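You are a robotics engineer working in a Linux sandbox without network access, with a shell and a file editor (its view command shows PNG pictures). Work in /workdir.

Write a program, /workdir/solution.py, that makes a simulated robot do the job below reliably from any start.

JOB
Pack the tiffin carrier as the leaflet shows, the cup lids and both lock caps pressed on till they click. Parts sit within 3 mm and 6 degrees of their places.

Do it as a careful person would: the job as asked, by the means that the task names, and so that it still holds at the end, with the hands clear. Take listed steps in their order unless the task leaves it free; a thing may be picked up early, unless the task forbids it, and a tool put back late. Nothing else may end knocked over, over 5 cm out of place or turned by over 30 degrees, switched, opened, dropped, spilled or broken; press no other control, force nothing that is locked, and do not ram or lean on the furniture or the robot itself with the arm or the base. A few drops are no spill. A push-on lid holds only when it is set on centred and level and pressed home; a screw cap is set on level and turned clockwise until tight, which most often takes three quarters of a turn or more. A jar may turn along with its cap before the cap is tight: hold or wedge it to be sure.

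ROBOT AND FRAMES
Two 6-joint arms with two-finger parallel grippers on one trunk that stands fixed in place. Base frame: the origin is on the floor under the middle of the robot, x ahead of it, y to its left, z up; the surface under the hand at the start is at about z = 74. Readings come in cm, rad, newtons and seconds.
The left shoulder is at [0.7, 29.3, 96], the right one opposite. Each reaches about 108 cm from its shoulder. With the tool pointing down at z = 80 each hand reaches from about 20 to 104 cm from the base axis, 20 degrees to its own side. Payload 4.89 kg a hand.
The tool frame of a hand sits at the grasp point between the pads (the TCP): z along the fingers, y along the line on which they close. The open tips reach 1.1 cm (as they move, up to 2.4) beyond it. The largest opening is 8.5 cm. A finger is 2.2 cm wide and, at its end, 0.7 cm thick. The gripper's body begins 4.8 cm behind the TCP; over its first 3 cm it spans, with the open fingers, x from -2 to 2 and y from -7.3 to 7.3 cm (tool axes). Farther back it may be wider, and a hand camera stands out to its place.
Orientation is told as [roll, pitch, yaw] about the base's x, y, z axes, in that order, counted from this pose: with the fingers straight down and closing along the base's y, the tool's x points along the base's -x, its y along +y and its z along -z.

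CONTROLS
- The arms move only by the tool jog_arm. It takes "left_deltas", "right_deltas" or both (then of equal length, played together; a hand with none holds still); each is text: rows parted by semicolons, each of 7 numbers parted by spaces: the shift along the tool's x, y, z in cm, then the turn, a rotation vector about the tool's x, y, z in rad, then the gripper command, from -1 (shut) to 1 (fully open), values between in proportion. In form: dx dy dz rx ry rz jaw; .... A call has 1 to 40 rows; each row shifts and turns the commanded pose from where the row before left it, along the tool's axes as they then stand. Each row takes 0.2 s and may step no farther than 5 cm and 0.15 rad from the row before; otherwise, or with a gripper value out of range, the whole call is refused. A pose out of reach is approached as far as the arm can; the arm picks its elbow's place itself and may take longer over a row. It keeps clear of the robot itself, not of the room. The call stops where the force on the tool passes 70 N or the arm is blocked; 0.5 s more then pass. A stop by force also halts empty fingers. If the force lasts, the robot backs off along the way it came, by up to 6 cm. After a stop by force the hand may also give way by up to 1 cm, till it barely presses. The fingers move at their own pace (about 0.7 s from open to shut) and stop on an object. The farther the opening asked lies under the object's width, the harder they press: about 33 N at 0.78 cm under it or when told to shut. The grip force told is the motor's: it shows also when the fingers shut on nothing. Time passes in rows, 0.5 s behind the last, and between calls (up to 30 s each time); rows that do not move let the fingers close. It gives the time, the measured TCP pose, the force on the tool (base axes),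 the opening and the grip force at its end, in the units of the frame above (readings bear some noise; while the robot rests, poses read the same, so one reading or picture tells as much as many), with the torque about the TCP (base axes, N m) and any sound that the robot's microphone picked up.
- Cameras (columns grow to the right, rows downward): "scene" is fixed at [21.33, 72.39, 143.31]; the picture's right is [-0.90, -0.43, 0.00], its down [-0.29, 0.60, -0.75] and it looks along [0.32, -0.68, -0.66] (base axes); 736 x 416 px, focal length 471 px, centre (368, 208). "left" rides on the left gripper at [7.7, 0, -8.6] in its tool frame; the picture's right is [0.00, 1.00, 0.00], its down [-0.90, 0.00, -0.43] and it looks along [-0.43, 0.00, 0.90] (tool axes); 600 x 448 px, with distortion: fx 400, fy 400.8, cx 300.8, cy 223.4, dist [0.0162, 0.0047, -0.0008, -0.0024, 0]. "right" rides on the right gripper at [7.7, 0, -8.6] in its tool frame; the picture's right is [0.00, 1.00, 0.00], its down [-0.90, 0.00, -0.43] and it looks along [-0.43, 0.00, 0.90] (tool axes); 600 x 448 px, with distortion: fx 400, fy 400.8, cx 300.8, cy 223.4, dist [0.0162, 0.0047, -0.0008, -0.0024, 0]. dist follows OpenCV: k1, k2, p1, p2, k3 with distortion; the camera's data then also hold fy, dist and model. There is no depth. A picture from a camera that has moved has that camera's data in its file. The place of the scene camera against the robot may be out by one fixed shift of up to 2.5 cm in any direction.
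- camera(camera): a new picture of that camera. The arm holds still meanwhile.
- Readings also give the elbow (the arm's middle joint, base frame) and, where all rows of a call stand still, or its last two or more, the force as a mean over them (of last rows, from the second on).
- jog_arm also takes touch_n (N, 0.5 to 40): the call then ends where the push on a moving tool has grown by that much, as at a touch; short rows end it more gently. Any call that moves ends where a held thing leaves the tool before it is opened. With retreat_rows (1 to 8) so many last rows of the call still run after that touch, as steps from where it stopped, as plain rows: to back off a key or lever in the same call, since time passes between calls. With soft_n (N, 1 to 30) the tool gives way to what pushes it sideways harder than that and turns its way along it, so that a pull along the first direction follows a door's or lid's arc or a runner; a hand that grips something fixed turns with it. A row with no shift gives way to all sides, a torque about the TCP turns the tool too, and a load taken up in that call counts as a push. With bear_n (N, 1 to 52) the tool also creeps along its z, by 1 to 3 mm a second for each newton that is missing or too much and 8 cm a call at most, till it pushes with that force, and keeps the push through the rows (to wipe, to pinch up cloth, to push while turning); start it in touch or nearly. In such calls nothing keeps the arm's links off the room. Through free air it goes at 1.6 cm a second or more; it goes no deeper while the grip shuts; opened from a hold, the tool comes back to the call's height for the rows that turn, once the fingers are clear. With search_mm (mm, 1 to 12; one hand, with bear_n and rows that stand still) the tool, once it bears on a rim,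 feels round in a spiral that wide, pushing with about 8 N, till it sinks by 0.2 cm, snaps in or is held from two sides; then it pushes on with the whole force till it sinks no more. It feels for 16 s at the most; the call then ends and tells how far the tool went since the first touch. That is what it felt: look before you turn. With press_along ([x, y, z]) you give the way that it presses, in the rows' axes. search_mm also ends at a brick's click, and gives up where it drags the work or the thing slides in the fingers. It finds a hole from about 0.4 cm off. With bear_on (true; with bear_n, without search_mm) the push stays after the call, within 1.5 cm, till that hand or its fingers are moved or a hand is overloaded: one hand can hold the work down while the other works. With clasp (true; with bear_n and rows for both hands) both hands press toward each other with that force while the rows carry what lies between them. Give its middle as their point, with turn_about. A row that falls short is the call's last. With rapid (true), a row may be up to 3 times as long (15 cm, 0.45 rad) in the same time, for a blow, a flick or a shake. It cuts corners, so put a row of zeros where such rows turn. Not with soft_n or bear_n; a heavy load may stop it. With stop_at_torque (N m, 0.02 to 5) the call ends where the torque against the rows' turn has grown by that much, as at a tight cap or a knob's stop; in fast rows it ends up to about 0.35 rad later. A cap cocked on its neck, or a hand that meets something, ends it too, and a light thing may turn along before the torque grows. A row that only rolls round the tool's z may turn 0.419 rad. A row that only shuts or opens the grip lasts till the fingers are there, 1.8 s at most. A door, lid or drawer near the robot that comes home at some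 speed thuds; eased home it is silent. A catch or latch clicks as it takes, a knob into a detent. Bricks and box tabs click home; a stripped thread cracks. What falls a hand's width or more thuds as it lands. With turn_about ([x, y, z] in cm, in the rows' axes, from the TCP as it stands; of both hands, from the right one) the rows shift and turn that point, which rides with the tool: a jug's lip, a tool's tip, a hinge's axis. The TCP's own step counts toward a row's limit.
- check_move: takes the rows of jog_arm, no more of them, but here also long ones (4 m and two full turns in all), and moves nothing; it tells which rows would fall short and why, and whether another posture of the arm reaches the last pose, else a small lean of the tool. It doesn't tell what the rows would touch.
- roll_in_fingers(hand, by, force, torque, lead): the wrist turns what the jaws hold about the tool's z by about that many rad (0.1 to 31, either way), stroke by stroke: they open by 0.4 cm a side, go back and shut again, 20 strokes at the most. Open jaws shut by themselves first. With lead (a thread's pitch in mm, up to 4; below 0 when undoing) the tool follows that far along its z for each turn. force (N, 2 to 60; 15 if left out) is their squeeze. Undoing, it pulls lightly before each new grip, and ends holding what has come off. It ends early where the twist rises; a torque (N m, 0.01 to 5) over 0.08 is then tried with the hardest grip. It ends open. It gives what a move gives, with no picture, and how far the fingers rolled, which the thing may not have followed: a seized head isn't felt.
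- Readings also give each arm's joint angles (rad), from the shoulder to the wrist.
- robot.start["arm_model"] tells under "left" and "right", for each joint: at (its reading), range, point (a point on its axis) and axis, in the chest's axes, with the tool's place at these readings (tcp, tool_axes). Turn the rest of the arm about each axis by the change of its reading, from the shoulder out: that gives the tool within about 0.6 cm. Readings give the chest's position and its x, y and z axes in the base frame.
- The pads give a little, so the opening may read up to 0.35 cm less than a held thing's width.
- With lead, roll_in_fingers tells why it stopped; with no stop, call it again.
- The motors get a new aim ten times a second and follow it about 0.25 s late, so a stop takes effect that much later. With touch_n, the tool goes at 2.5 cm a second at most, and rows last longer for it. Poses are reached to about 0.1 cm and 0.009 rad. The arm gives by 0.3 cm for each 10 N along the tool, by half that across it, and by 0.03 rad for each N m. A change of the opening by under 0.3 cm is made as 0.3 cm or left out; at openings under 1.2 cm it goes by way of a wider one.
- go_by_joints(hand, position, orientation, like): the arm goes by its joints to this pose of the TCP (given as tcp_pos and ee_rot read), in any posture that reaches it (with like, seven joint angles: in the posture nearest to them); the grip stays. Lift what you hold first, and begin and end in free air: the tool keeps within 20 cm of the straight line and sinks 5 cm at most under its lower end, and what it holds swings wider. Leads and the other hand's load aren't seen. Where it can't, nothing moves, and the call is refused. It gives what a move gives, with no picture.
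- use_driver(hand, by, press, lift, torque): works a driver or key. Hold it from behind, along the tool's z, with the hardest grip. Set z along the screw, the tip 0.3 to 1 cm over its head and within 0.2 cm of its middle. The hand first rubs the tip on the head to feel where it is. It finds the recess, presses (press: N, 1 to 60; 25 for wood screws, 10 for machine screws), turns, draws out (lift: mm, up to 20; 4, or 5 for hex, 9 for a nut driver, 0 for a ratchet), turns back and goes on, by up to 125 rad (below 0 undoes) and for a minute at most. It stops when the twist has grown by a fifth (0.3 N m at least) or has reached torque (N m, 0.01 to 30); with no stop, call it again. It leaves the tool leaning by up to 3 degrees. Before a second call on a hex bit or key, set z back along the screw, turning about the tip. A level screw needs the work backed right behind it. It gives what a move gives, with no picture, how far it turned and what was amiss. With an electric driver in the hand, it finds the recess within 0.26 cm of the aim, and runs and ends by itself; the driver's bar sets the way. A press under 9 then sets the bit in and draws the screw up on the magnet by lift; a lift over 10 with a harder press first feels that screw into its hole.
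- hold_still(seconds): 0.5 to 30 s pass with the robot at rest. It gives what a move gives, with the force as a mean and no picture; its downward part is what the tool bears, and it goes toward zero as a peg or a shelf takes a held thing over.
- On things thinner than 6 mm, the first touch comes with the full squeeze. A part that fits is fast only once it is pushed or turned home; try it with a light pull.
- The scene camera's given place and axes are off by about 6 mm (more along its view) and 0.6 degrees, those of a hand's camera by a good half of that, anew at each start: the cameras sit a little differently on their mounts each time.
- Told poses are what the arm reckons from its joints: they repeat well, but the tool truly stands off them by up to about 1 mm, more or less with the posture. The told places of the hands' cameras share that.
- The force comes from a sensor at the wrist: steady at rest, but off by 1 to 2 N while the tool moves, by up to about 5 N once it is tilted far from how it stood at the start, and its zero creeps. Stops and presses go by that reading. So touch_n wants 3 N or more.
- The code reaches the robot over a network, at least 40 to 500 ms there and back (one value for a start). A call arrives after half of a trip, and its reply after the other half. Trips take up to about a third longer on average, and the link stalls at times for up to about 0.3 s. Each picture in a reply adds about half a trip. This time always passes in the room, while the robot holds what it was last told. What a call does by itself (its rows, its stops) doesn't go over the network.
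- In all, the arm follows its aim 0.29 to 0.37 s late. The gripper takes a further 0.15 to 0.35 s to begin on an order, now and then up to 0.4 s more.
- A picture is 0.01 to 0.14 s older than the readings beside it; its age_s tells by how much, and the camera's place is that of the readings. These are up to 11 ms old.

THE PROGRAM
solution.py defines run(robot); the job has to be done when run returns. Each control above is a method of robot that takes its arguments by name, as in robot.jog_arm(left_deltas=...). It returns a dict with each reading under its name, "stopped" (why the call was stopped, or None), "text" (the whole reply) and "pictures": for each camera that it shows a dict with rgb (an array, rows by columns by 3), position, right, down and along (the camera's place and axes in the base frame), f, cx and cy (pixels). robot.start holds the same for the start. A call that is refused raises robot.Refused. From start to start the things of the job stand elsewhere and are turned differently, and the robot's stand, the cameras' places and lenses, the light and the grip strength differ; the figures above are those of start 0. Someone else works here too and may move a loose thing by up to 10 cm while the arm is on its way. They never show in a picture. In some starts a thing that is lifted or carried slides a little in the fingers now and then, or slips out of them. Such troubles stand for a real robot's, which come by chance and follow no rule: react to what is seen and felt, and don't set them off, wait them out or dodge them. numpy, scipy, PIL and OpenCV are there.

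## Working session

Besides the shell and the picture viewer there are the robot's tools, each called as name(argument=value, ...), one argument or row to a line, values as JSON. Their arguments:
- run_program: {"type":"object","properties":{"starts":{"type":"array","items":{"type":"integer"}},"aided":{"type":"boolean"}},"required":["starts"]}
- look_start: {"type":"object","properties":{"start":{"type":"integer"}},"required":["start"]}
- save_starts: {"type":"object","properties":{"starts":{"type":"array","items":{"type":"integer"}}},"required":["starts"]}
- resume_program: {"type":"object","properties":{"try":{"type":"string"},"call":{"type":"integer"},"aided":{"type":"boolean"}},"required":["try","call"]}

Start 0 reads:
t: 0.0
left_tcp_pos: [55.64, 6.62, 103.78]
left_ee_rot: [0.0, 0.002, 0.002]
left_contact_force: [0.0, 0.0, 0.0]
left_ft_torque: [0.0, 0.0, 0.0]
left_gripper_width: 8.53
left_gripper_force: 0.0
left_joint angles: [0.398, 0.271, 0.0, 1.531, 1.799, 1.571, 0.398]
left_elbow: [16.19, 36.99, 137.0]
right_tcp_pos: [52.41, -40.94, 106.84]
right_ee_rot: [0.0, 0.002, 0.0]
right_contact_force: [0.0, 0.0, 0.0]
right_ft_torque: [0.0, 0.0, 0.0]
right_gripper_width: 8.53
right_gripper_force: 0.1
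right_joint angles: [-0.271, -0.096, 0.0, 1.854, 1.756, 1.571, -0.271]
right_elbow: [2.3, -40.2, 138.3]
chest position: [0.0, 0.0, 95.99]
chest axes: [[1.0, 0.0004, 0.0], [-0.0004, 1.0, 0.0], [0.0, 0.0, 1.0]]
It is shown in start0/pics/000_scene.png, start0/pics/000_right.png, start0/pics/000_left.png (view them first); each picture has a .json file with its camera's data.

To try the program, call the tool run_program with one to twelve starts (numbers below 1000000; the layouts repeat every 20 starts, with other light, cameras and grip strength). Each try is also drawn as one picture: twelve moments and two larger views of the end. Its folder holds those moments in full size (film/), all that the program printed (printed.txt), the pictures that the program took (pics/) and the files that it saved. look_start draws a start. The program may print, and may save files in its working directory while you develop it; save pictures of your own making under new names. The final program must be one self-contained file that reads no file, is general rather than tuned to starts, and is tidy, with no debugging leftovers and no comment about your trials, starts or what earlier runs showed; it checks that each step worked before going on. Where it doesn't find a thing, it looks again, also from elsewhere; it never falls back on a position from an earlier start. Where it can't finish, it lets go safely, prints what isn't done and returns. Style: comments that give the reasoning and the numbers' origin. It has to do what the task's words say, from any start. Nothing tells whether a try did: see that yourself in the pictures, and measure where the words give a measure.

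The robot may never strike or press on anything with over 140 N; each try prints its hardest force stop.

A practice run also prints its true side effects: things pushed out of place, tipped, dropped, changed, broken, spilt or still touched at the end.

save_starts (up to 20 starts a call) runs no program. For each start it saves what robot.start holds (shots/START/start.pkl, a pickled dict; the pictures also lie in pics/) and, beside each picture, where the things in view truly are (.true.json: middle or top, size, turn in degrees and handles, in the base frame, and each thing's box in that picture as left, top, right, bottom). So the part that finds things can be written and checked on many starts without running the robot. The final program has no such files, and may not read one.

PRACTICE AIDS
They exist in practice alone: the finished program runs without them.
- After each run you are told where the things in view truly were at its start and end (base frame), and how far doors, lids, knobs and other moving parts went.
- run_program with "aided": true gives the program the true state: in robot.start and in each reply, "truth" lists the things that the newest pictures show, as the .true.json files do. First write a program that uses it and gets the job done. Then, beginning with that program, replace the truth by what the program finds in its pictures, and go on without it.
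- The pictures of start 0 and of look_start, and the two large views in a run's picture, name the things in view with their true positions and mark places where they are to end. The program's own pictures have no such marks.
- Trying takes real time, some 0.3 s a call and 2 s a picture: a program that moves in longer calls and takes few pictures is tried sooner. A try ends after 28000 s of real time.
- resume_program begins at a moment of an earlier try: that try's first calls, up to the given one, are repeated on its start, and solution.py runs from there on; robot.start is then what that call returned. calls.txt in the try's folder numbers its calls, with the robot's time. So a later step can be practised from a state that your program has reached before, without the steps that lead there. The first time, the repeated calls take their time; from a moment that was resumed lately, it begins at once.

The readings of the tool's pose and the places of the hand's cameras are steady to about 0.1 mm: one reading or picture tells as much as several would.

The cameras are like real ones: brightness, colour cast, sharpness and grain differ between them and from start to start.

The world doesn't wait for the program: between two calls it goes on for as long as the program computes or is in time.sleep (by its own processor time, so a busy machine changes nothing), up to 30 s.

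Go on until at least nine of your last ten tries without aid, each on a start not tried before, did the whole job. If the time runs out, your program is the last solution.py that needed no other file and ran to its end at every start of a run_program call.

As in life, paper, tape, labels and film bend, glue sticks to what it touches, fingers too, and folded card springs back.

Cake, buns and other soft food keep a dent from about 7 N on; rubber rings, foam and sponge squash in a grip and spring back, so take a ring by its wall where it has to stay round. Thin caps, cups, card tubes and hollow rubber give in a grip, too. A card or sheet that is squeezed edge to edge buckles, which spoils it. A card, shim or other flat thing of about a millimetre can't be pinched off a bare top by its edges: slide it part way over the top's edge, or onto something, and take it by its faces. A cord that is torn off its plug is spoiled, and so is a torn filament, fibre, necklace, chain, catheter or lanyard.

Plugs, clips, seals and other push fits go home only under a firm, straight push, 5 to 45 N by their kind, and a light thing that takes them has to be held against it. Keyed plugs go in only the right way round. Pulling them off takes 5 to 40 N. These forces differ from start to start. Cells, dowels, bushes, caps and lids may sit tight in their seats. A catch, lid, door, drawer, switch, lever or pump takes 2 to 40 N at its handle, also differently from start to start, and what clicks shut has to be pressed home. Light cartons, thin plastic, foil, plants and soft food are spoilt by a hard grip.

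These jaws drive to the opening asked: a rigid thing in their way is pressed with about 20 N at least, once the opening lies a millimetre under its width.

```bash
cd /workdir; ls -laR . | head -60; nproc; free -g; python3 -c "import cv2, scipy, numpy; print(cv2.__version__, scipy.__version__, numpy.__version__)"; pip list 2>/dev/null | head -50
```

```text
.:
total 16
drwxr-xr-x  4 agent agent 4096 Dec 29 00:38 .
drwxr-xr-x 22 root  root  4096 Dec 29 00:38 ..
drwxr-xr-x  2 agent agent 4096 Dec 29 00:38 pics
drwxr-xr-x  3 agent agent 4096 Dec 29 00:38 start0

./pics:
total 8
drwxr-xr-x 2 agent agent 4096 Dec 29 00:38 .
drwxr-xr-x 4 agent agent 4096 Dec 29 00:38 ..

./start0:
total 12
drwxr-xr-x 3 agent agent 4096 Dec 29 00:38 .
drwxr-xr-x 4 agent agent 4096 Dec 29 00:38 ..
drwxr-xr-x 2 agent agent 4096 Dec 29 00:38 pics

./start0/pics:
total 1212
drwxr-xr-x 2 agent agent   4096 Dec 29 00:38 .
drwxr-xr-x 3 agent agent   4096 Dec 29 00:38 ..
-rw-r--r-- 1 agent agent    272 Jan  1  1970 000_left.json
-rw-r--r-- 1 agent agent 329605 Jan  1  1970 000_left.png
-rw-r--r-- 1 agent agent    275 Jan  1  1970 000_right.json
-rw-r--r-- 1 agent agent 360564 Jan  1  1970 000_right.png
-rw-r--r-- 1 agent agent    197 Jan  1  1970 000_scene.json
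-rw-r--r-- 1 agent agent 522039 Jan  1  1970 000_scene.png
2
               total        used        free      shared  buff/cache   available
Mem:               3           0           3           0           0           3
Swap:              0           0           0
4.12.0 1.16.1 2.3.5
```

View /workdir/start0/pics/000_scene.png

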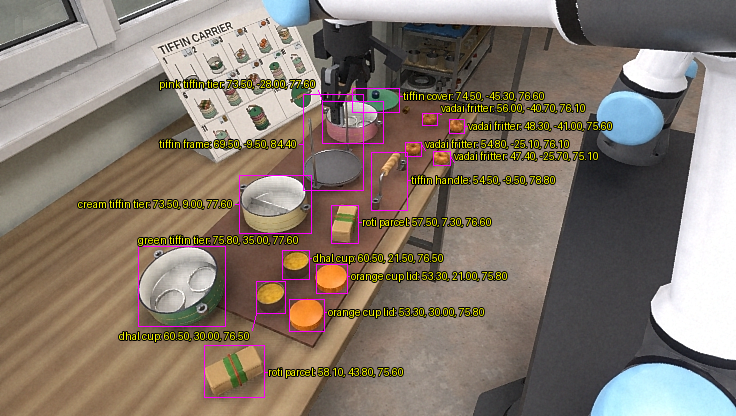

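View /workdir/start0/pics/000_right.png

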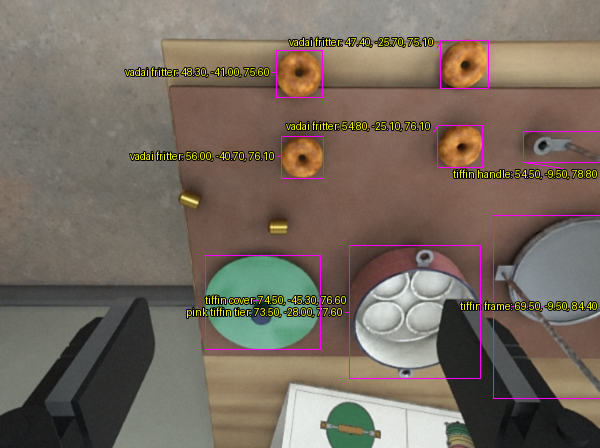

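View /workdir/start0/pics/000_left.png

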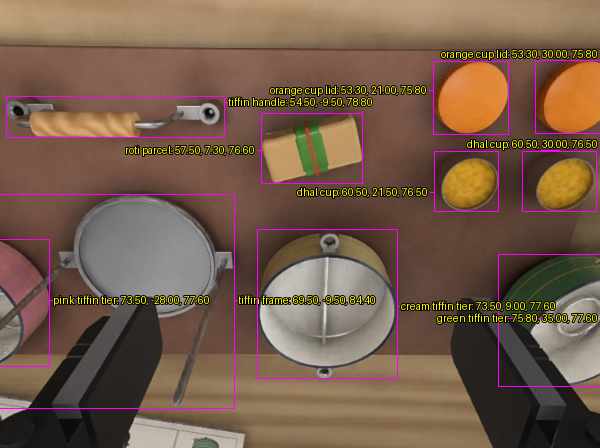

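save_starts(
  starts=[0,1,2,3,4,5,6,7,8,9,10,11,12,13,14,15,16,17,18,19],
)

```text
shots/0: start.pkl, pics/000_scene.true.json, pics/000_right.true.json, pics/000_left.true.json
shots/1: start.pkl, pics/000_scene.true.json, pics/000_right.true.json, pics/000_left.true.json
shots/2: start.pkl, pics/000_scene.true.json, pics/000_right.true.json, pics/000_left.true.json
shots/3: start.pkl, pics/000_scene.true.json, pics/000_right.true.json, pics/000_left.true.json
shots/4: start.pkl, pics/000_scene.true.json, pics/000_right.true.json, pics/000_left.true.json
shots/5: start.pkl, pics/000_scene.true.json, pics/000_right.true.json, pics/000_left.true.json
shots/6: start.pkl, pics/000_scene.true.json, pics/000_right.true.json, pics/000_left.true.json
shots/7: start.pkl, pics/000_scene.true.json, pics/000_right.true.json, pics/000_left.true.json
shots/8: start.pkl, pics/000_scene.true.json, pics/000_right.true.json, pics/000_left.true.json
shots/9: start.pkl, pics/000_scene.true.json, pics/000_right.true.json, pics/000_left.true.json
shots/10: start.pkl, pics/000_scene.true.json, pics/000_right.true.json, pics/000_left.true.json
shots/11: start.pkl, pics/000_scene.true.json, pics/000_right.true.json, pics/000_left.true.json
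shots/12: start.pkl, pics/000_scene.true.json, pics/000_right.true.json, pics/000_left.true.json
shots/13: start.pkl, pics/000_scene.true.json, pics/000_right.true.json, pics/000_left.true.json
shots/14: start.pkl, pics/000_scene.true.json, pics/000_right.true.json, pics/000_left.true.json
shots/15: start.pkl, pics/000_scene.true.json, pics/000_right.true.json, pics/000_left.true.json
shots/16: start.pkl, pics/000_scene.true.json, pics/000_right.true.json, pics/000_left.true.json
shots/17: start.pkl, pics/000_scene.true.json, pics/000_right.true.json, pics/000_left.true.json
shots/18: start.pkl, pics/000_scene.true.json, pics/000_right.true.json, pics/000_left.true.json
shots/19: start.pkl, pics/000_scene.true.json, pics/000_right.true.json, pics/000_left.true.json
```

```bash
cd /workdir; cat start0/pics/*.json; ls -R shots | head -30; cat shots/0/pics/*scene.true.json
```

```text
{"position": [47.95, 6.63, 112.4], "right": [-0.0006, 1.0, -0.0003], "down": [0.9028, 0.0007, 0.4301], "along": [0.4301, -0.0001, -0.9028], "f": 400.0, "cx": 300.8, "cy": 223.4, "fy": 400.8, "dist": [0.0162, 0.0047, -0.0008, -0.0024, 0], "model": "radial", "age_s": 0.112}{"position": [44.62, -41.03, 115.53], "right": [-0.0002, 1.0, -0.0007], "down": [0.9027, 0.0005, 0.4304], "along": [0.4304, -0.0006, -0.9027], "f": 400.0, "cx": 300.8, "cy": 223.4, "fy": 400.8, "dist": [0.0162, 0.0047, -0.0008, -0.0024, 0], "model": "radial", "age_s": 0.102}{"position": [21.33, 72.39, 143.31], "right": [-0.9021, -0.4316, 0.0], "down": [-0.2854, 0.5965, -0.7502], "along": [0.3238, -0.6767, -0.6612], "f": 470.8, "cx": 368.0, "cy": 208.0, "age_s": 0.117}shots:
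0
1
10
11
12
13
14
15
16
17
18
19
2
3
4
5
6
7
8
9

shots/0:
pics
start.pkl

shots/0/pics:
000_left.json
000_left.png
000_left.true.json
{"time_s": 0.0, "things": [{"name": "tiffin frame", "centre": [69.5, -9.5, 84.4], "size": [17.6, 14.4, 18.9], "yaw": -90.0, "tilt": 0, "foot_top_z": [75.0, 93.9], "box": [303, 94, 363, 190]}, {"name": "green tiffin tier", "centre": [75.8, 35.0, 77.6], "size": [17.8, 13.8, 5.2], "yaw": -22.0, "tilt": 9, "foot_top_z": [73.5, 81.6], "box": [138, 246, 225, 326]}, {"name": "cream tiffin tier", "centre": [73.5, 9.0, 77.6], "size": [17.8, 13.8, 5.2], "yaw": 0.0, "tilt": 0, "foot_top_z": [75.0, 80.2], "box": [239, 175, 311, 233]}, {"name": "pink tiffin tier", "centre": [73.5, -28.0, 77.6], "size": [17.8, 13.8, 5.2], "yaw": 0.0, "tilt": 0, "foot_top_z": [75.0, 80.2], "box": [322, 101, 383, 143]}, {"name": "dhal cup", "centre": [60.5, 30.0, 76.5], "size": [5.0, 5.0, 3.0], "yaw": -90.0, "tilt": 0, "foot_top_z": [75.0, 78.0], "box": [256, 281, 285, 313]}, {"name": "dhal cup", "centre": [60.5, 21.5, 76.5], "size": [5.0, 5.0, 3.0], "yaw": -90.0, "tilt": 0, "foot_top_z": [75.0, 78.0], "box": [282, 250, 309, 279]}, {"name": "roti parcel", "centre": [57.5, 7.3, 76.6], "size": [8.4, 4.0, 3.2], "yaw": 105.0, "tilt": 0, "foot_top_z": [75.0, 78.2], "box": [331, 205, 358, 243]}, {"name": "roti parcel", "centre": [58.1, 43.8, 75.6], "size": [8.4, 4.0, 3.2], "yaw": -123.0, "tilt": 0, "foot_top_z": [74.0, 77.2], "box": [204, 345, 264, 397]}, {"name": "vadai fritter", "centre": [47.4, -25.7, 75.1], "size": [4.2, 4.1, 2.2], "yaw": -90.0, "tilt": 0, "foot_top_z": [74.0, 76.2], "box": [433, 151, 450, 165]}, {"name": "vadai fritter", "centre": [48.3, -41.0, 75.6], "size": [4.2, 4.1, 2.2], "yaw": 12.0, "tilt": 27, "foot_top_z": [73.5, 77.7], "box": [449, 119, 464, 133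]}, {"name": "vadai fritter", "centre": [54.8, -25.1, 76.1], "size": [4.2, 4.1, 2.2], "yaw": 36.0, "tilt": 0, "foot_top_z": [75.0, 77.2], "box": [405, 142, 421, 156]}, {"name": "vadai fritter", "centre": [56.0, -40.7, 76.1], "size": [4.2, 4.1, 2.2], "yaw": 155.0, "tilt": 0, "foot_top_z": [75.0, 77.2], "box": [422, 113, 437, 125]}, {"name": "tiffin cover", "centre": [74.5, -45.3, 76.6], "size": [13.8, 13.8, 3.3], "yaw": -90.0, "tilt": 0, "foot_top_z": [75.0, 78.3], "box": [352, 88, 399, 112]}, {"name": "tiffin handle", "centre": [54.5, -9.5, 78.8], "size": [17.8, 1.8, 7.7], "yaw": -90.0, "tilt": 0, "foot_top_z": [75.0, 82.7], "box": [371, 152, 407, 210]}, {"name": "orange cup lid", "centre": [53.3, 30.0, 75.8], "size": [5.8, 5.8, 1.6], "yaw": -90.0, "tilt": 0, "foot_top_z": [75.0, 76.5], "box": [289, 299, 324, 331]}, {"name": "orange cup lid", "centre": [53.3, 21.0, 75.8], "size": [5.8, 5.8, 1.6], "yaw": -90.0, "tilt": 0, "foot_top_z": [75.0, 76.5], "box": [316, 264, 347, 293]}]}
```

```bash
cd /workdir; mkdir -p tools out; cat > tools/dump.py <<'E'
import json,pickle,glob
for s in range(20):
    d={}
    for c in ['scene','left','right']:
        for t in json.load(open(f'shots/{s}/pics/000_{c}.true.json'))['things']:
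            d[(t['name'],tuple(t['centre']))]=t
    st=pickle.load(open(f'shots/{s}/start.pkl','rb'))
    print('START',s,st['left_tcp_pos'],st['right_tcp_pos'],st['chest position'], st['chest axes'][0])
    print('   '+'; '.join(f"{k[0].replace('tiffin ','')} {t['centre']} y{t['yaw']:.0f}"+(f" TILT{t['tilt']}" if t['tilt'] else '') for k,t in sorted(d.items())))
E
python3 tools/dump.py; python3 -c "
import pickle
st=pickle.load(open('shots/0/start.pkl','rb'))
for k,v in st.items():
    if k!='pictures': print(k,v)
for k,v in st['pictures'].items(): print(k,{a:(b if a!='rgb' else b.shape) for a,b in v.items()})
"
```

```text
START 0 [55.64, 6.62, 103.78] [52.41, -40.94, 106.84] [0.0, 0.0, 95.99] [1.0, 0.0004, 0.0]
   cream tier [73.5, 9.0, 77.6] y0; dhal cup [60.5, 21.5, 76.5] y-90; dhal cup [60.5, 30.0, 76.5] y-90; green tier [75.8, 35.0, 77.6] y-22 TILT9; orange cup lid [53.3, 21.0, 75.8] y-90; orange cup lid [53.3, 30.0, 75.8] y-90; pink tier [73.5, -28.0, 77.6] y0; roti parcel [57.5, 7.3, 76.6] y105; roti parcel [58.1, 43.8, 75.6] y-123; cover [74.5, -45.3, 76.6] y-90; frame [69.5, -9.5, 84.4] y-90; handle [54.5, -9.5, 78.8] y-90; vadai fritter [47.4, -25.7, 75.1] y-90; vadai fritter [48.3, -41.0, 75.6] y12 TILT27; vadai fritter [54.8, -25.1, 76.1] y36; vadai fritter [56.0, -40.7, 76.1] y155
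START 1 [55.89, 3.28, 106.76] [49.08, -37.76, 101.18] [-0.0, -0.01, 95.98] [1.0, 0.0004, 0.0]
   cream tier [72.2, 15.2, 77.6] y96; dhal cup [52.8, 10.5, 76.5] y168; dhal cup [57.7, 38.9, 76.5] y-170; green tier [80.8, 37.7, 77.6] y-51; orange cup lid [49.3, 38.2, 75.4] y-41 TILT14; orange cup lid [52.9, 28.6, 75.8] y84; pink tier [73.5, -23.0, 77.6] y0; roti parcel [52.3, 21.7, 76.6] y-180; roti parcel [60.7, 14.0, 76.6] y-90; cover [74.5, -40.3, 76.6] y-90; frame [69.5, -4.5, 84.4] y-90; handle [54.5, -4.5, 78.8] y-90; vadai fritter [56.3, -45.7, 76.1] y-61; vadai fritter [58.7, -30.0, 76.1] y-88; vadai fritter [60.2, -20.5, 76.1] y-90; vadai fritter [82.5, -11.3, 76.1] y-109
START 2 [55.07, 10.61, 110.38] [55.26, -30.78, 110.09] [0.01, 0.0, 96.0] [1.0, 0.0004, 0.0]
   cream tier [88.5, 9.0, 77.6] y0; dhal cup [76.6, 33.3, 76.5] y26; dhal cup [77.2, 21.0, 76.5] y116; green tier [90.2, 35.2, 77.5] y-89 TILT9; orange cup lid [64.3, 39.3, 74.8] y166; orange cup lid [68.0, 24.0, 75.8] y170; pink tier [88.5, -28.0, 77.6] y0; roti parcel [66.7, 6.0, 76.6] y57; roti parcel [75.7, 9.0, 76.6] y-90; cover [84.7, -44.4, 76.6] y90; frame [82.5, -7.8, 84.4] y173; handle [69.5, -9.5, 78.8] y-90; vadai fritter [67.9, -49.5, 76.1] y77; vadai fritter [68.0, -25.5, 76.1] y-90; vadai fritter [73.9, -25.8, 76.1] y89; vadai fritter [96.7, -48.2, 76.1] y-55
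START 3 [55.47, 8.12, 104.81] [58.06, -40.06, 102.67] [0.0, 0.01, 96.0] [1.0, 0.0, 0.0]
   cream tier [83.5, 9.0, 77.6] y0; dhal cup [70.5, 21.5, 76.5] y-90; dhal cup [79.9, 40.8, 75.5] y-54; green tier [83.5, 26.0, 77.6] y0; orange cup lid [63.3, 21.0, 75.8] y-90; orange cup lid [63.3, 30.0, 75.8] y-90; pink tier [84.8, -29.7, 77.6] y178; roti parcel [60.0, 10.8, 76.6] y-54; roti parcel [69.8, 7.4, 76.6] y79; cover [84.5, -45.3, 76.6] y-90; frame [82.7, -12.4, 84.4] y-10; handle [64.5, -9.5, 78.8] y-90; vadai fritter [61.5, -51.5, 76.1] y105; vadai fritter [62.1, -43.9, 76.1] y-31; vadai fritter [70.2, -25.5, 76.1] y-90; vadai fritter [73.4, -41.5, 76.1] y-154
START 4 [55.08, 10.41, 103.23] [59.92, -35.96, 108.77] [-0.0, 0.01, 96.0] [1.0, 0.0004, 0.0]
   cream tier [83.5, 14.0, 77.6] y0; dhal cup [69.9, 47.2, 75.5] y106; dhal cup [70.5, 35.0, 76.5] y-90; green tier [86.5, 33.4, 77.6] y140; orange cup lid [58.4, 34.4, 75.5] y178 TILT16; orange cup lid [68.5, 27.9, 75.8] y176; pink tier [83.5, -23.0, 77.6] y0; roti parcel [64.0, 17.1, 76.6] y83; roti parcel [70.7, 14.0, 76.6] y-90; cover [84.5, -40.3, 76.6] y-90; frame [77.5, -6.1, 84.4] y-10; handle [64.5, -4.5, 78.8] y-90; vadai fritter [57.4, -40.2, 75.1] y92; vadai fritter [58.5, -30.2, 75.7] y-71 TILT31; vadai fritter [58.5, -2.0, 75.7] y-136 TILT33; vadai fritter [60.5, -20.7, 76.1] y-113
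START 5 [51.84, 21.38, 103.06] [62.15, -32.13, 102.13] [-0.0, -0.0, 96.01] [1.0, 0.0004, 0.0]
   cream tier [73.6, 22.1, 77.6] y1; dhal cup [48.2, 43.5, 76.3] y-5 TILT25; dhal cup [51.7, 21.1, 76.5] y141; green tier [78.1, 45.7, 77.6] y-85; orange cup lid [49.8, 31.6, 75.8] y-168; orange cup lid [65.5, 34.6, 75.8] y93; pink tier [74.5, -14.9, 77.6] y1; roti parcel [48.8, 11.2, 76.3] y83 TILT18; roti parcel [60.9, 23.1, 76.6] y-92; cover [75.9, -32.2, 76.6] y-89; frame [70.0, 3.5, 84.4] y-89; handle [55.0, 3.1, 78.8] y-89; vadai fritter [50.9, -28.8, 76.1] y103; vadai fritter [53.1, -14.1, 76.1] y-162; vadai fritter [61.1, -12.7, 76.1] y-89; vadai fritter [61.4, -25.0, 76.1] y-73
START 6 [54.01, 15.03, 105.74] [61.5, -31.29, 101.13] [0.0, -0.0, 95.98] [1.0, 0.0, 0.0]
   cream tier [83.5, 24.0, 77.6] y0; dhal cup [63.4, 33.7, 76.5] y6; dhal cup [70.5, 36.5, 76.5] y-90; green tier [85.5, 43.6, 77.6] y53; orange cup lid [66.1, 58.1, 74.8] y83; orange cup lid [67.5, 48.4, 75.8] y85; pink tier [83.5, -13.0, 77.6] y0; roti parcel [63.5, 24.0, 76.6] y-90; roti parcel [70.7, 24.0, 76.6] y-90; cover [84.5, -30.3, 76.6] y-90; frame [79.5, 5.5, 84.4] y-90; handle [64.5, 5.5, 78.8] y-90; vadai fritter [57.4, -4.3, 75.1] y37; vadai fritter [58.3, -23.2, 75.6] y-86 TILT28; vadai fritter [59.8, 6.3, 76.1] y-96; vadai fritter [60.2, -33.2, 76.1] y160
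START 7 [59.58, 24.69, 109.74] [62.89, -35.2, 104.83] [0.0, -0.01, 96.0] [1.0, 0.0004, 0.0]
   cream tier [82.2, 16.0, 77.6] y-3; dhal cup [65.3, 35.5, 76.5] y-89; dhal cup [65.5, 27.0, 76.5] y-89; green tier [78.4, 31.7, 77.6] y1; orange cup lid [54.8, 25.9, 75.8] y-66; orange cup lid [56.3, 41.0, 75.4] y161 TILT13; pink tier [79.4, -22.3, 77.6] y1; roti parcel [55.7, 15.7, 76.6] y36; roti parcel [66.8, 16.8, 76.6] y-138; cover [80.7, -39.5, 76.6] y-89; frame [75.1, -3.8, 84.4] y-89; handle [60.1, -4.1, 78.8] y-89; vadai fritter [53.6, -1.6, 75.6] y-64 TILT24; vadai fritter [56.5, -32.6, 76.1] y-84; vadai fritter [59.0, -24.2, 76.1] y171; vadai fritter [66.2, -27.5, 76.1] y-89
START 8 [55.16, 9.86, 109.21] [58.5, -46.07, 107.59] [0.01, -0.0, 96.01] [1.0, 0.0004, 0.0]
   cream tier [83.5, 9.0, 77.6] y0; dhal cup [72.7, 28.2, 76.5] y63; dhal cup [81.1, 41.9, 75.5] y-30; green tier [92.6, 25.9, 77.6] y179; orange cup lid [61.8, 36.7, 75.3] y-171 TILT12; orange cup lid [63.3, 26.9, 75.8] y180; pink tier [83.5, -28.0, 77.6] y0; roti parcel [64.4, 18.3, 76.6] y-10; roti parcel [70.7, 9.0, 76.6] y-90; cover [83.1, -46.1, 76.6] y-162; frame [79.5, -9.5, 84.4] y-90; handle [64.5, -9.5, 78.8] y-90; vadai fritter [57.8, -13.3, 75.5] y38 TILT19; vadai fritter [58.1, -46.0, 75.6] y179 TILT24; vadai fritter [69.9, -40.4, 76.1] y149; vadai fritter [70.2, -33.0, 76.1] y-90
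START 9 [63.86, 40.44, 103.5] [53.0, -18.26, 109.29] [-0.02, 0.01, 96.0] [1.0, 0.0, 0.0]
   cream tier [78.5, 29.0, 77.6] y0; dhal cup [65.5, 41.5, 76.5] y-90; dhal cup [65.5, 50.0, 76.5] y-90; green tier [83.4, 51.1, 77.6] y116; orange cup lid [54.8, 43.5, 75.8] y155; orange cup lid [56.3, 53.8, 75.6] y9 TILT17; pink tier [78.5, -8.0, 77.6] y0; roti parcel [53.4, 27.4, 76.4] y78 TILT17; roti parcel [65.7, 29.0, 76.6] y-90; cover [79.5, -25.3, 76.6] y-90; frame [75.8, 13.4, 84.4] y0; handle [59.5, 10.5, 78.8] y-90; vadai fritter [52.5, -29.5, 75.3] y-133 TILT8; vadai fritter [53.7, 7.9, 75.7] y-17 TILT43; vadai fritter [55.2, -11.6, 76.1] y166; vadai fritter [60.9, -27.6, 76.1] y-108
START 10 [47.42, 0.01, 110.93] [56.43, -50.1, 100.74] [-0.01, 0.0, 96.01] [1.0, 0.0004, 0.0]
   cream tier [67.6, 8.6, 77.6] y0; dhal cup [49.1, 40.0, 75.5] y-168; dhal cup [54.6, 29.6, 76.5] y-90; green tier [73.1, 31.2, 77.6] y41; orange cup lid [46.3, 11.8, 75.8] y-174; orange cup lid [52.5, 20.8, 75.8] y-143; pink tier [67.5, -28.4, 77.6] y0; roti parcel [46.4, 4.3, 76.6] y176; roti parcel [54.8, 8.6, 76.6] y-90; cover [68.5, -45.7, 76.6] y-90; frame [63.5, -9.9, 84.4] y-90; handle [48.5, -9.9, 78.8] y-90; vadai fritter [42.4, -11.0, 75.6] y140 TILT28; vadai fritter [46.3, -39.3, 76.1] y165; vadai fritter [50.5, -28.1, 76.1] y134; vadai fritter [75.4, -14.4, 76.1] y-29
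START 11 [52.51, 19.73, 110.56] [71.32, -34.25, 101.92] [0.0, -0.0, 96.0] [1.0, 0.0004, 0.0]
   cream tier [73.6, 14.2, 77.6] y0; dhal cup [60.5, 26.7, 76.5] y-90; dhal cup [61.2, 36.2, 76.5] y17; green tier [76.5, 35.3, 77.6] y-104; orange cup lid [48.5, -1.9, 75.5] y87 TILT15; orange cup lid [53.3, 38.2, 75.8] y-80; pink tier [73.8, -22.8, 77.6] y0; roti parcel [50.6, 9.9, 76.6] y-21; roti parcel [51.1, 20.1, 76.6] y-45; cover [75.0, -40.0, 76.6] y-90; frame [69.7, -4.3, 84.4] y-90; handle [54.7, -4.4, 78.8] y-90; vadai fritter [50.5, -23.1, 76.1] y-77; vadai fritter [51.8, -37.5, 76.1] y135; vadai fritter [62.5, -37.1, 76.1] y-115; vadai fritter [81.1, -11.7, 76.1] y-156
START 12 [52.91, 18.4, 110.22] [50.6, -33.65, 107.38] [0.0, 0.0, 96.0] [1.0, 0.0, 0.0]
   cream tier [73.5, 14.0, 77.6] y0; dhal cup [54.0, 46.9, 75.5] y31; dhal cup [59.5, 31.5, 76.5] y-80; green tier [73.5, 31.0, 77.6] y0; orange cup lid [49.9, 29.6, 75.8] y-49; orange cup lid [66.2, 47.7, 74.8] y-96; pink tier [73.5, -23.0, 77.6] y0; roti parcel [52.6, 17.2, 76.6] y-156; roti parcel [60.7, 14.0, 76.6] y-90; cover [74.5, -40.3, 76.6] y-90; frame [72.1, -4.6, 84.4] y-157; handle [54.5, -4.5, 78.8] y-90; vadai fritter [47.3, -7.1, 75.1] y-100; vadai fritter [48.5, -23.8, 75.7] y-64 TILT33; vadai fritter [56.9, -19.1, 76.1] y179; vadai fritter [63.1, -40.8, 76.1] y157
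START 13 [67.22, 23.8, 101.74] [56.7, -33.84, 100.35] [0.0, 0.01, 96.01] [1.0, 0.0004, 0.0]
   cream tier [83.5, 24.0, 77.6] y0; dhal cup [70.5, 45.0, 76.5] y-90; dhal cup [71.8, 54.9, 75.5] y47; green tier [83.5, 41.0, 77.6] y0; orange cup lid [63.2, 51.8, 75.3] y97 TILT11; orange cup lid [63.4, 40.5, 75.8] y0; pink tier [83.5, -13.0, 77.6] y0; roti parcel [57.6, 26.2, 76.1] y92 TILT18; roti parcel [70.7, 24.0, 76.6] y-90; cover [84.5, -30.3, 76.6] y-90; frame [79.5, 5.5, 84.4] y-90; handle [64.5, 5.5, 78.8] y-90; vadai fritter [58.7, 13.8, 75.7] y-92 TILT42; vadai fritter [62.0, -24.1, 76.1] y-74; vadai fritter [70.0, -8.1, 76.1] y65; vadai fritter [70.1, -22.9, 76.1] y-86
START 14 [54.29, 13.98, 110.53] [49.62, -34.74, 103.14] [-0.01, 0.02, 96.0] [1.0, 0.0004, 0.0]
   cream tier [83.5, 19.0, 77.6] y0; dhal cup [70.5, 31.5, 76.5] y-90; dhal cup [70.5, 40.0, 76.5] y-90; green tier [87.2, 43.3, 77.6] y107; orange cup lid [63.2, 33.6, 75.8] y-73; orange cup lid [65.9, 54.9, 74.8] y-6; pink tier [83.5, -18.0, 77.6] y0; roti parcel [60.5, 24.1, 76.6] y-153; roti parcel [70.7, 19.0, 76.6] y-90; cover [81.2, -36.8, 76.6] y-63; frame [79.5, 0.5, 84.4] y-90; handle [64.5, 0.5, 78.8] y-90; vadai fritter [58.0, -29.9, 75.5] y40 TILT23; vadai fritter [59.6, -13.8, 76.1] y-164; vadai fritter [59.9, 4.7, 76.1] y95; vadai fritter [66.5, -27.4, 76.1] y-8
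START 15 [55.49, 7.58, 106.88] [58.26, -35.91, 110.41] [-0.0, 0.01, 95.99] [1.0, 0.0, 0.0]
   cream tier [83.5, 14.0, 77.6] y0; dhal cup [70.5, 26.5, 76.5] y-90; dhal cup [70.5, 35.0, 76.5] y-90; green tier [86.9, 34.1, 77.6] y-12; orange cup lid [63.3, 26.0, 75.8] y-90; orange cup lid [71.5, 45.6, 74.8] y-94; pink tier [83.5, -23.0, 77.6] y0; roti parcel [61.4, 16.0, 76.6] y-138; roti parcel [62.3, 46.4, 75.6] y9; cover [84.5, -40.3, 76.6] y-90; frame [79.5, -4.5, 84.4] y-90; handle [64.5, -4.5, 78.8] y-90; vadai fritter [58.5, -29.3, 75.7] y12 TILT31; vadai fritter [63.0, -20.5, 76.1] y-90; vadai fritter [70.2, -20.5, 76.1] y-90; vadai fritter [73.1, -36.6, 76.1] y-33
START 16 [57.18, 30.43, 107.37] [53.94, -27.17, 108.87] [-0.0, 0.0, 96.0] [1.0, 0.0, 0.0]
   cream tier [88.5, 24.0, 77.6] y0; dhal cup [75.3, 57.2, 75.5] y10; dhal cup [75.5, 36.5, 76.5] y-90; green tier [91.0, 50.5, 77.5] y56 TILT8; orange cup lid [63.7, 38.2, 75.6] y167 TILT17; orange cup lid [65.3, 55.0, 74.8] y72; pink tier [88.5, -13.0, 77.6] y0; roti parcel [66.8, 20.1, 76.6] y16; roti parcel [75.7, 24.0, 76.6] y-90; cover [89.5, -30.3, 76.6] y-90; frame [84.5, 5.5, 84.4] y-90; handle [69.5, 5.5, 78.8] y-90; vadai fritter [62.6, -4.6, 75.4] y-99 TILT12; vadai fritter [62.8, 9.6, 75.5] y-10 TILT19; vadai fritter [63.7, -24.6, 75.7] y-88 TILT41; vadai fritter [68.9, -12.5, 76.1] y25
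START 17 [63.33, 29.81, 101.77] [70.64, -35.97, 101.11] [0.0, -0.0, 95.99] [1.0, 0.0004, 0.0]
   cream tier [84.7, 28.5, 77.6] y0; dhal cup [71.7, 41.0, 76.5] y-90; dhal cup [71.7, 49.5, 76.5] y-90; green tier [91.8, 51.3, 77.6] y-80; orange cup lid [61.0, 37.9, 75.8] y109; orange cup lid [70.3, 63.1, 74.8] y180; pink tier [84.9, -8.5, 77.6] y0; roti parcel [64.7, 28.4, 76.6] y-90; roti parcel [71.9, 28.5, 76.6] y-90; cover [86.0, -25.8, 76.6] y-90; frame [80.8, 10.0, 84.4] y-90; handle [65.8, 9.9, 78.8] y-90; vadai fritter [58.1, 1.5, 75.1] y38; vadai fritter [67.4, -16.5, 76.1] y-18; vadai fritter [72.2, -6.0, 76.1] y7; vadai fritter [75.6, -26.9, 76.1] y4
START 18 [65.05, 28.48, 103.83] [62.13, -22.6, 104.41] [0.01, -0.0, 95.98] [1.0, 0.0, 0.0]
   cream tier [78.5, 29.0, 77.6] y0; dhal cup [65.5, 41.5, 76.5] y-90; dhal cup [65.5, 50.0, 76.5] y-90; green tier [83.0, 53.7, 77.6] y22; orange cup lid [58.3, 41.0, 75.8] y-90; orange cup lid [58.3, 50.0, 75.8] y-90; pink tier [78.5, -8.0, 77.6] y0; roti parcel [55.9, 27.3, 76.6] y-29; roti parcel [64.3, 58.7, 75.6] y158; cover [79.5, -25.3, 76.6] y-90; frame [74.5, 10.5, 84.4] y-90; handle [59.5, 10.5, 78.8] y-90; vadai fritter [52.8, -25.5, 75.5] y89 TILT17; vadai fritter [52.8, -9.7, 75.5] y116 TILT19; vadai fritter [53.1, 5.2, 75.6] y119 TILT25; vadai fritter [63.8, -29.2, 76.1] y150
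START 19 [54.69, 26.84, 109.51] [61.61, -33.49, 102.81] [0.0, 0.02, 95.98] [1.0, 0.0004, 0.0]
   cream tier [75.5, 29.1, 77.6] y179; dhal cup [43.1, 22.9, 76.1] y155 TILT19; dhal cup [61.3, 44.7, 76.5] y29; green tier [74.3, 53.2, 77.6] y-81; orange cup lid [46.2, 54.4, 75.5] y-21 TILT15; orange cup lid [57.2, 36.5, 75.8] y100; pink tier [68.5, -8.0, 77.6] y0; roti parcel [57.9, 24.4, 76.6] y-2; roti parcel [62.1, 56.6, 76.3] y84 TILT9; cover [69.5, -25.3, 76.6] y-90; frame [64.5, 10.5, 84.4] y-90; handle [49.5, 10.5, 78.8] y-90; vadai fritter [43.4, 14.5, 75.7] y72 TILT31; vadai fritter [46.7, -21.2, 76.1] y-122; vadai fritter [50.5, -2.9, 76.1] y158; vadai fritter [57.2, -25.1, 76.1] y-1
stopped None
text t: 0.0
left_tcp_pos: [55.64, 6.62, 103.78]
left_ee_rot: [0.0, 0.002, 0.002]
left_contact_force: [0.0, 0.0, 0.0]
left_ft_torque: [0.0, 0.0, 0.0]
left_gripper_width: 8.53
left_gripper_force: 0.0
left_joint angles: [0.398, 0.271, 0.0, 1.531, 1.799, 1.571, 0.398]
left_elbow: [16.19, 36.99, 137.0]
right_tcp_pos: [52.41, -40.94, 106.84]
right_ee_rot: [0.0, 0.002, 0.0]
right_contact_force: [0.0, 0.0, 0.0]
right_ft_torque: [0.0, 0.0, 0.0]
right_gripper_width: 8.53
right_gripper_force: 0.1
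right_joint angles: [-0.271, -0.096, 0.0, 1.854, 1.756, 1.571, -0.271]
right_elbow: [2.3, -40.2, 138.3]
chest position: [0.0, 0.0, 95.99]
chest axes: [[1.0, 0.0004, 0.0], [-0.0004, 1.0, 0.0], [0.0, 0.0, 1.0]]
t 0.0
left_tcp_pos [55.64, 6.62, 103.78]
left_ee_rot [0.0, 0.002, 0.002]
left_contact_force [0.0, 0.0, 0.0]
left_ft_torque [0.0, 0.0, 0.0]
left_gripper_width 8.53
left_gripper_force 0.0
left_joint angles [0.398, 0.271, 0.0, 1.531, 1.799, 1.571, 0.398]
left_elbow [16.19, 36.99, 137.0]
right_tcp_pos [52.41, -40.94, 106.84]
right_ee_rot [0.0, 0.002, 0.0]
right_contact_force [0.0, 0.0, 0.0]
right_ft_torque [0.0, 0.0, 0.0]
right_gripper_width 8.53
right_gripper_force 0.1
right_joint angles [-0.271, -0.096, 0.0, 1.854, 1.756, 1.571, -0.271]
right_elbow [2.3, -40.2, 138.3]
chest position [0.0, 0.0, 95.99]
chest axes [[1.0, 0.0004, 0.0], [-0.0004, 1.0, 0.0], [0.0, 0.0, 1.0]]
arm_model {'left': {'at': [0.39724, 0.27, 0.0, 1.53118, 1.80031, 1.5701, 0.39811], 'range': [[-2.96706, 2.96706], [-1.65806, 1.95477], [0.0, 0.0], [0.03491, 2.86234], [-1.15192, 4.76475], [-2.96706, 2.96706], [-3.05433, 3.05433]], 'point': [[6.0, 42.0, 0.0], [0.66, 29.27, 0.0], [0.66, 29.27, 0.0], [16.18, 36.97, 40.96], [51.37, 22.2, 32.01], [46.46, 10.49, 32.01], [55.67, 6.62, 22.0]], 'axis': [[0.0, 0.0, -1.0], [0.3869, 0.9221, 0.0], [0.0, 0.0, 0.0], [0.3869, 0.9221, 0.0], [-0.3869, -0.9221, 0.0], [0.9221, -0.3869, -0.0009], [0.0012, 0.0003, 1.0]], 'slides': [False, False, False, False, False, False, False], 'tcp': [55.65, 6.61, 7.79], 'tool_axes': [[-1.0, -0.0008, 0.0012], [-0.0008, 1.0, -0.0003], [-0.0012, -0.0003, -1.0]]}, 'right': {'at': [-0.27, -0.09652, 0.0, 1.85371, 1.7565, 1.57167, -0.27035], 'range': [[-2.96706, 2.96706], [-1.65806, 1.95477], [0.0, 0.0], [0.03491, 2.86234], [-1.15192, 4.76475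], [-2.96706, 2.96706], [-3.05433, 3.05433]], 'point': [[6.0, -42.0, 0.0], [9.68, -28.7, 0.0], [9.68, -28.7, 0.0], [2.24, -40.23, 42.3], [39.37, -50.51, 35.04], [42.75, -38.27, 35.04], [52.38, -40.94, 25.03]], 'axis': [[0.0, 0.0, 1.0], [0.2667, 0.9638, 0.0], [0.0, 0.0, 0.0], [0.2667, 0.9638, 0.0], [-0.2667, -0.9638, 0.0], [-0.9638, 0.2667, 0.0007], [-0.0009, -0.0006, -1.0]], 'slides': [False, False, False, False, False, False, False], 'tcp': [52.37, -40.95, 10.83], 'tool_axes': [[-1.0, -0.0004, 0.0009], [-0.0004, 1.0, -0.0006], [-0.0009, -0.0006, -1.0]]}}
scene {'position': array([ 21.33,  72.39, 143.31]), 'right': array([-0.9021, -0.4316,  0.    ]), 'down': array([-0.2854,  0.5965, -0.7502]), 'along': array([ 0.3238, -0.6767, -0.6612]), 'f': 470.8, 'cx': 368.0, 'cy': 208.0, 'age_s': 0.117, 'rgb': (416, 736, 3)}
right {'position': array([ 44.62, -41.03, 115.53]), 'right': array([-2.e-04,  1.e+00, -7.e-04]), 'down': array([9.027e-01, 5.000e-04, 4.304e-01]), 'along': array([ 4.304e-01, -6.000e-04, -9.027e-01]), 'f': 400.0, 'cx': 300.8, 'cy': 223.4, 'fy': 400.8, 'dist': array([ 0.0162,  0.0047, -0.0008, -0.0024,  0.    ]), 'model': 'radial', 'age_s': 0.102, 'rgb': (448, 600, 3)}
left {'position': array([ 47.95,   6.63, 112.4 ]), 'right': array([-6.e-04,  1.e+00, -3.e-04]), 'down': array([9.028e-01, 7.000e-04, 4.301e-01]), 'along': array([ 4.301e-01, -1.000e-04, -9.028e-01]), 'f': 400.0, 'cx': 300.8, 'cy': 223.4, 'fy': 400.8, 'dist': array([ 0.0162,  0.0047, -0.0008, -0.0024,  0.    ]), 'model': 'radial', 'age_s': 0.112, 'rgb': (448, 600, 3)}
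```

```bash
cd /workdir; python3 -c "
from PIL import Image
for g in range(2):
    W=Image.new('RGB',(736*2,416*3))
    for i in range(6):
        W.paste(Image.open(f'shots/{g*6+i}/pics/000_scene.png'),((i%2)*736,(i//2)*416))
    W.save(f'out/scenes{g}.png')
"
```

```text
(no output)
```

View /workdir/out/scenes0.png

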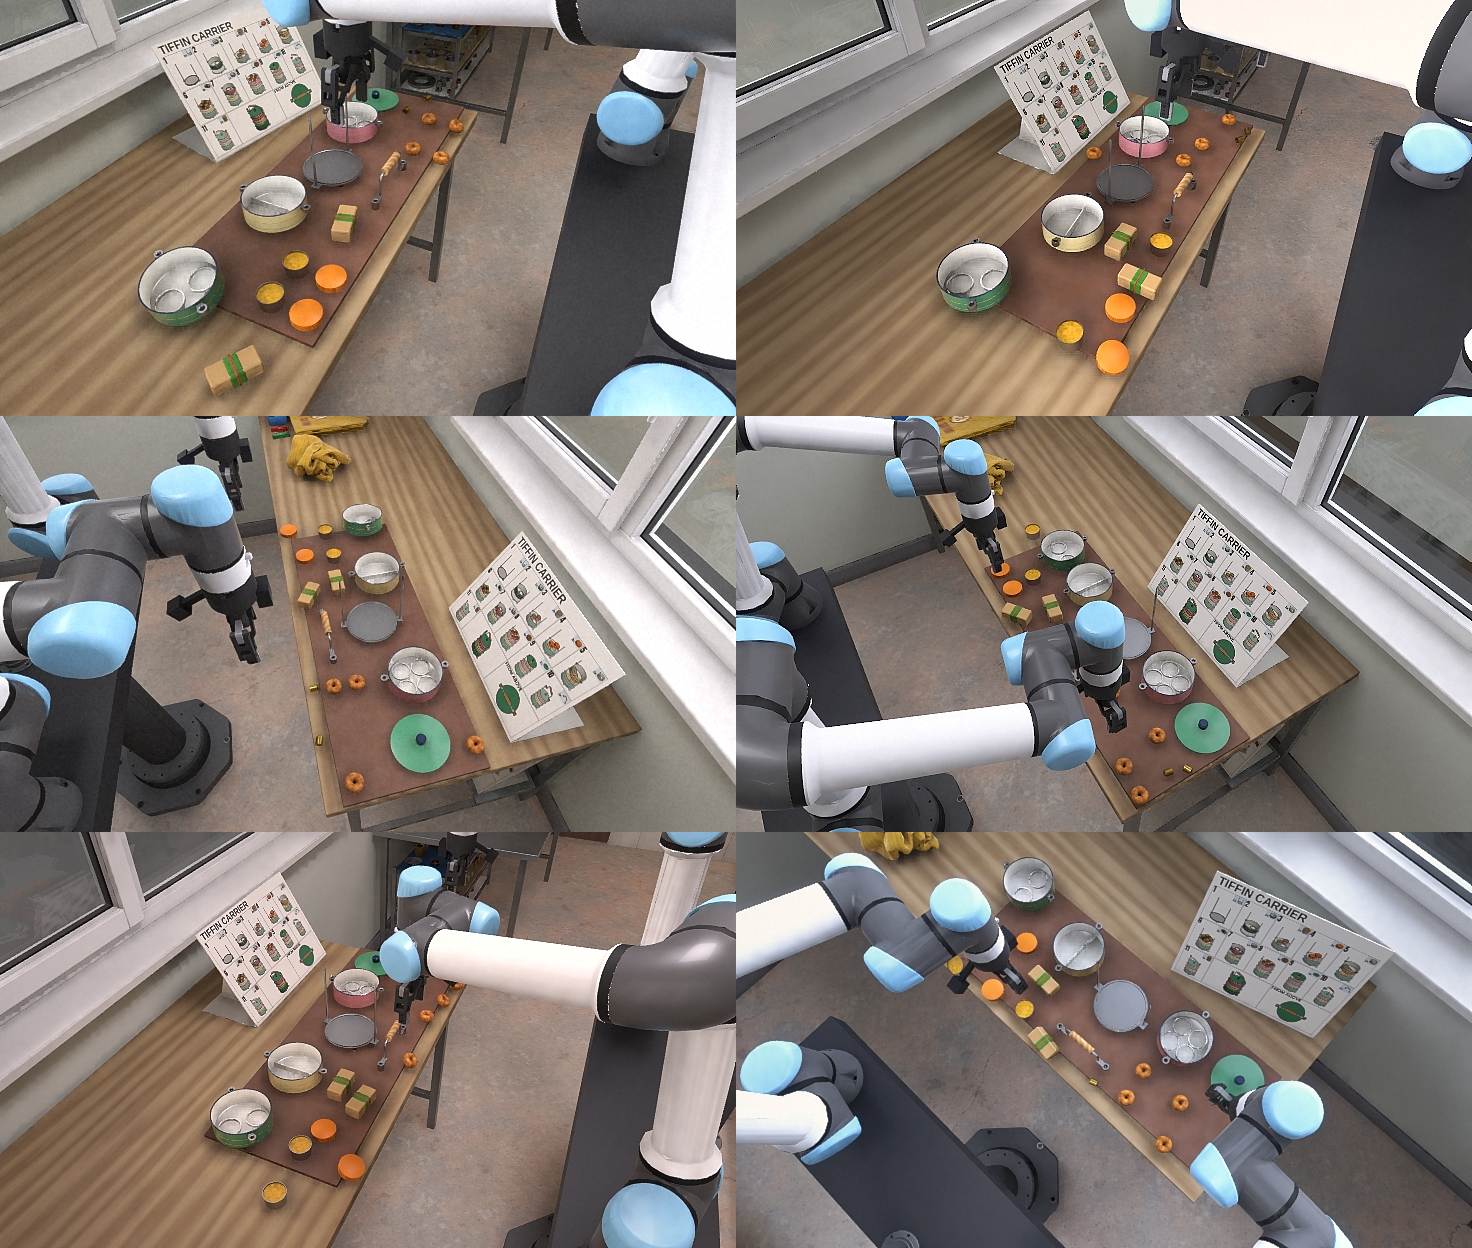

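```bash
cd /workdir; cat > tools/explib.py <<'E'
import numpy as np, cv2, math, pickle
from scipy.spatial.transform import Rotation as Rot
R0=np.diag([-1.,1,-1])
def rpy2R(r): return Rot.from_euler('xyz',r).as_matrix()@R0
def R2rpy(R): return Rot.from_matrix(R@R0).as_euler('xyz')
def ori(yaw=0,pitch=0,roll=0): return rpy2R(np.radians([roll,pitch,yaw]))
class X:
    def __init__(s,robot):
        s.r=robot; s.last=robot.start; s.jaw={'left':1.,'right':1.}; s.n=0
    def pose(s,h): return np.array(s.last[h+'_tcp_pos'],float), rpy2R(s.last[h+'_ee_rot'])
    def rows(s,h,p1,R1,jaw,step=4.,rstep=.13,start=None):
        p,R=start or s.pose(h)
        p1=np.array(p1,float)
        rv=Rot.from_matrix(R.T@R1).as_rotvec()
        n=max(1,int(math.ceil(max(np.linalg.norm(p1-p)/step,np.linalg.norm(rv)/rstep))))
        out=[];dR=Rot.from_rotvec(rv/n).as_matrix()
        for i in range(n):
            d=R.T@((p1-p)/n); out.append(list(d)+list(rv/n)+[jaw]); R=R@dR
        return out
    def jog(s,h,rows,**k):
        for i in range(0,len(rows),40):
            t='; '.join(' '.join(f'{v:.5f}' for v in r) for r in rows[i:i+40])
            s.last=s.r.jog_arm(**{h+'_deltas':t},**k)
            if s.last['stopped']: print('STOP',s.last['stopped']);break
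        return s.last
    def move(s,h,p,R=None,jaw=None,step=4.,rstep=.13,**k):
        if R is None:R=s.pose(h)[1]
        if jaw is not None:s.jaw[h]=jaw
        s.jog(h,s.rows(h,p,R,s.jaw[h],step,rstep),**k)
        q,Q=s.pose(h)
        print(h,'aim',np.round(p,2),'err',np.round(q-np.array(p),2),np.round(Rot.from_matrix(Q@R.T).as_rotvec(),3),'F',s.last[h+'_contact_force'],'t',s.last['t'],list(s.last['pictures']))
        return s.last
    def grip(s,h,jaw):
        s.jaw[h]=jaw; s.jog(h,[[0]*6+[jaw]]); print('grip',h,s.last[h+'_gripper_width'],s.last[h+'_gripper_force'])
    def pic(s,c,name=None):
        r=s.r.camera(camera=c); p=r['pictures'][c]
        d=dict(p); d['reply']={k:v for k,v in r.items() if k!='pictures'}
        name=name or f'v{s.n:03d}'; s.n+=1
        pickle.dump(d,open(name+'.pkl','wb')); cv2.imwrite(name+'.png',p['rgb'][:,:,::-1])
        return p
    def view(s,h,target,dist,yaw=0,pitch=0,name=None):
        R=ori(yaw,pitch); al=R@np.array([-.43,0,.903]); c=np.array(target,float)-al*dist
        s.move(h,c-R@np.array([7.7,0,-8.6]),R); return s.pic(h,name)
E
cat > tools/e1.py <<'E'
def run(robot):
    x=X(robot)
    x.move('left',[55,30,112],ori())
    print(x.last['text']); print(x.last.keys())
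    x.move('right',[60,-25,112],ori())
    x.view('right',[94,-20,86],42,0,-25,'leaf0')
    x.view('right',[94,-28,92],26,0,-25,'leaf1')
    x.view('right',[94,-12,92],26,0,-25,'leaf2')
    x.pic('scene','sc')
    print(x.last['text'])
E
cat tools/explib.py tools/e1.py > solution.py
```

```text
(no output)
```

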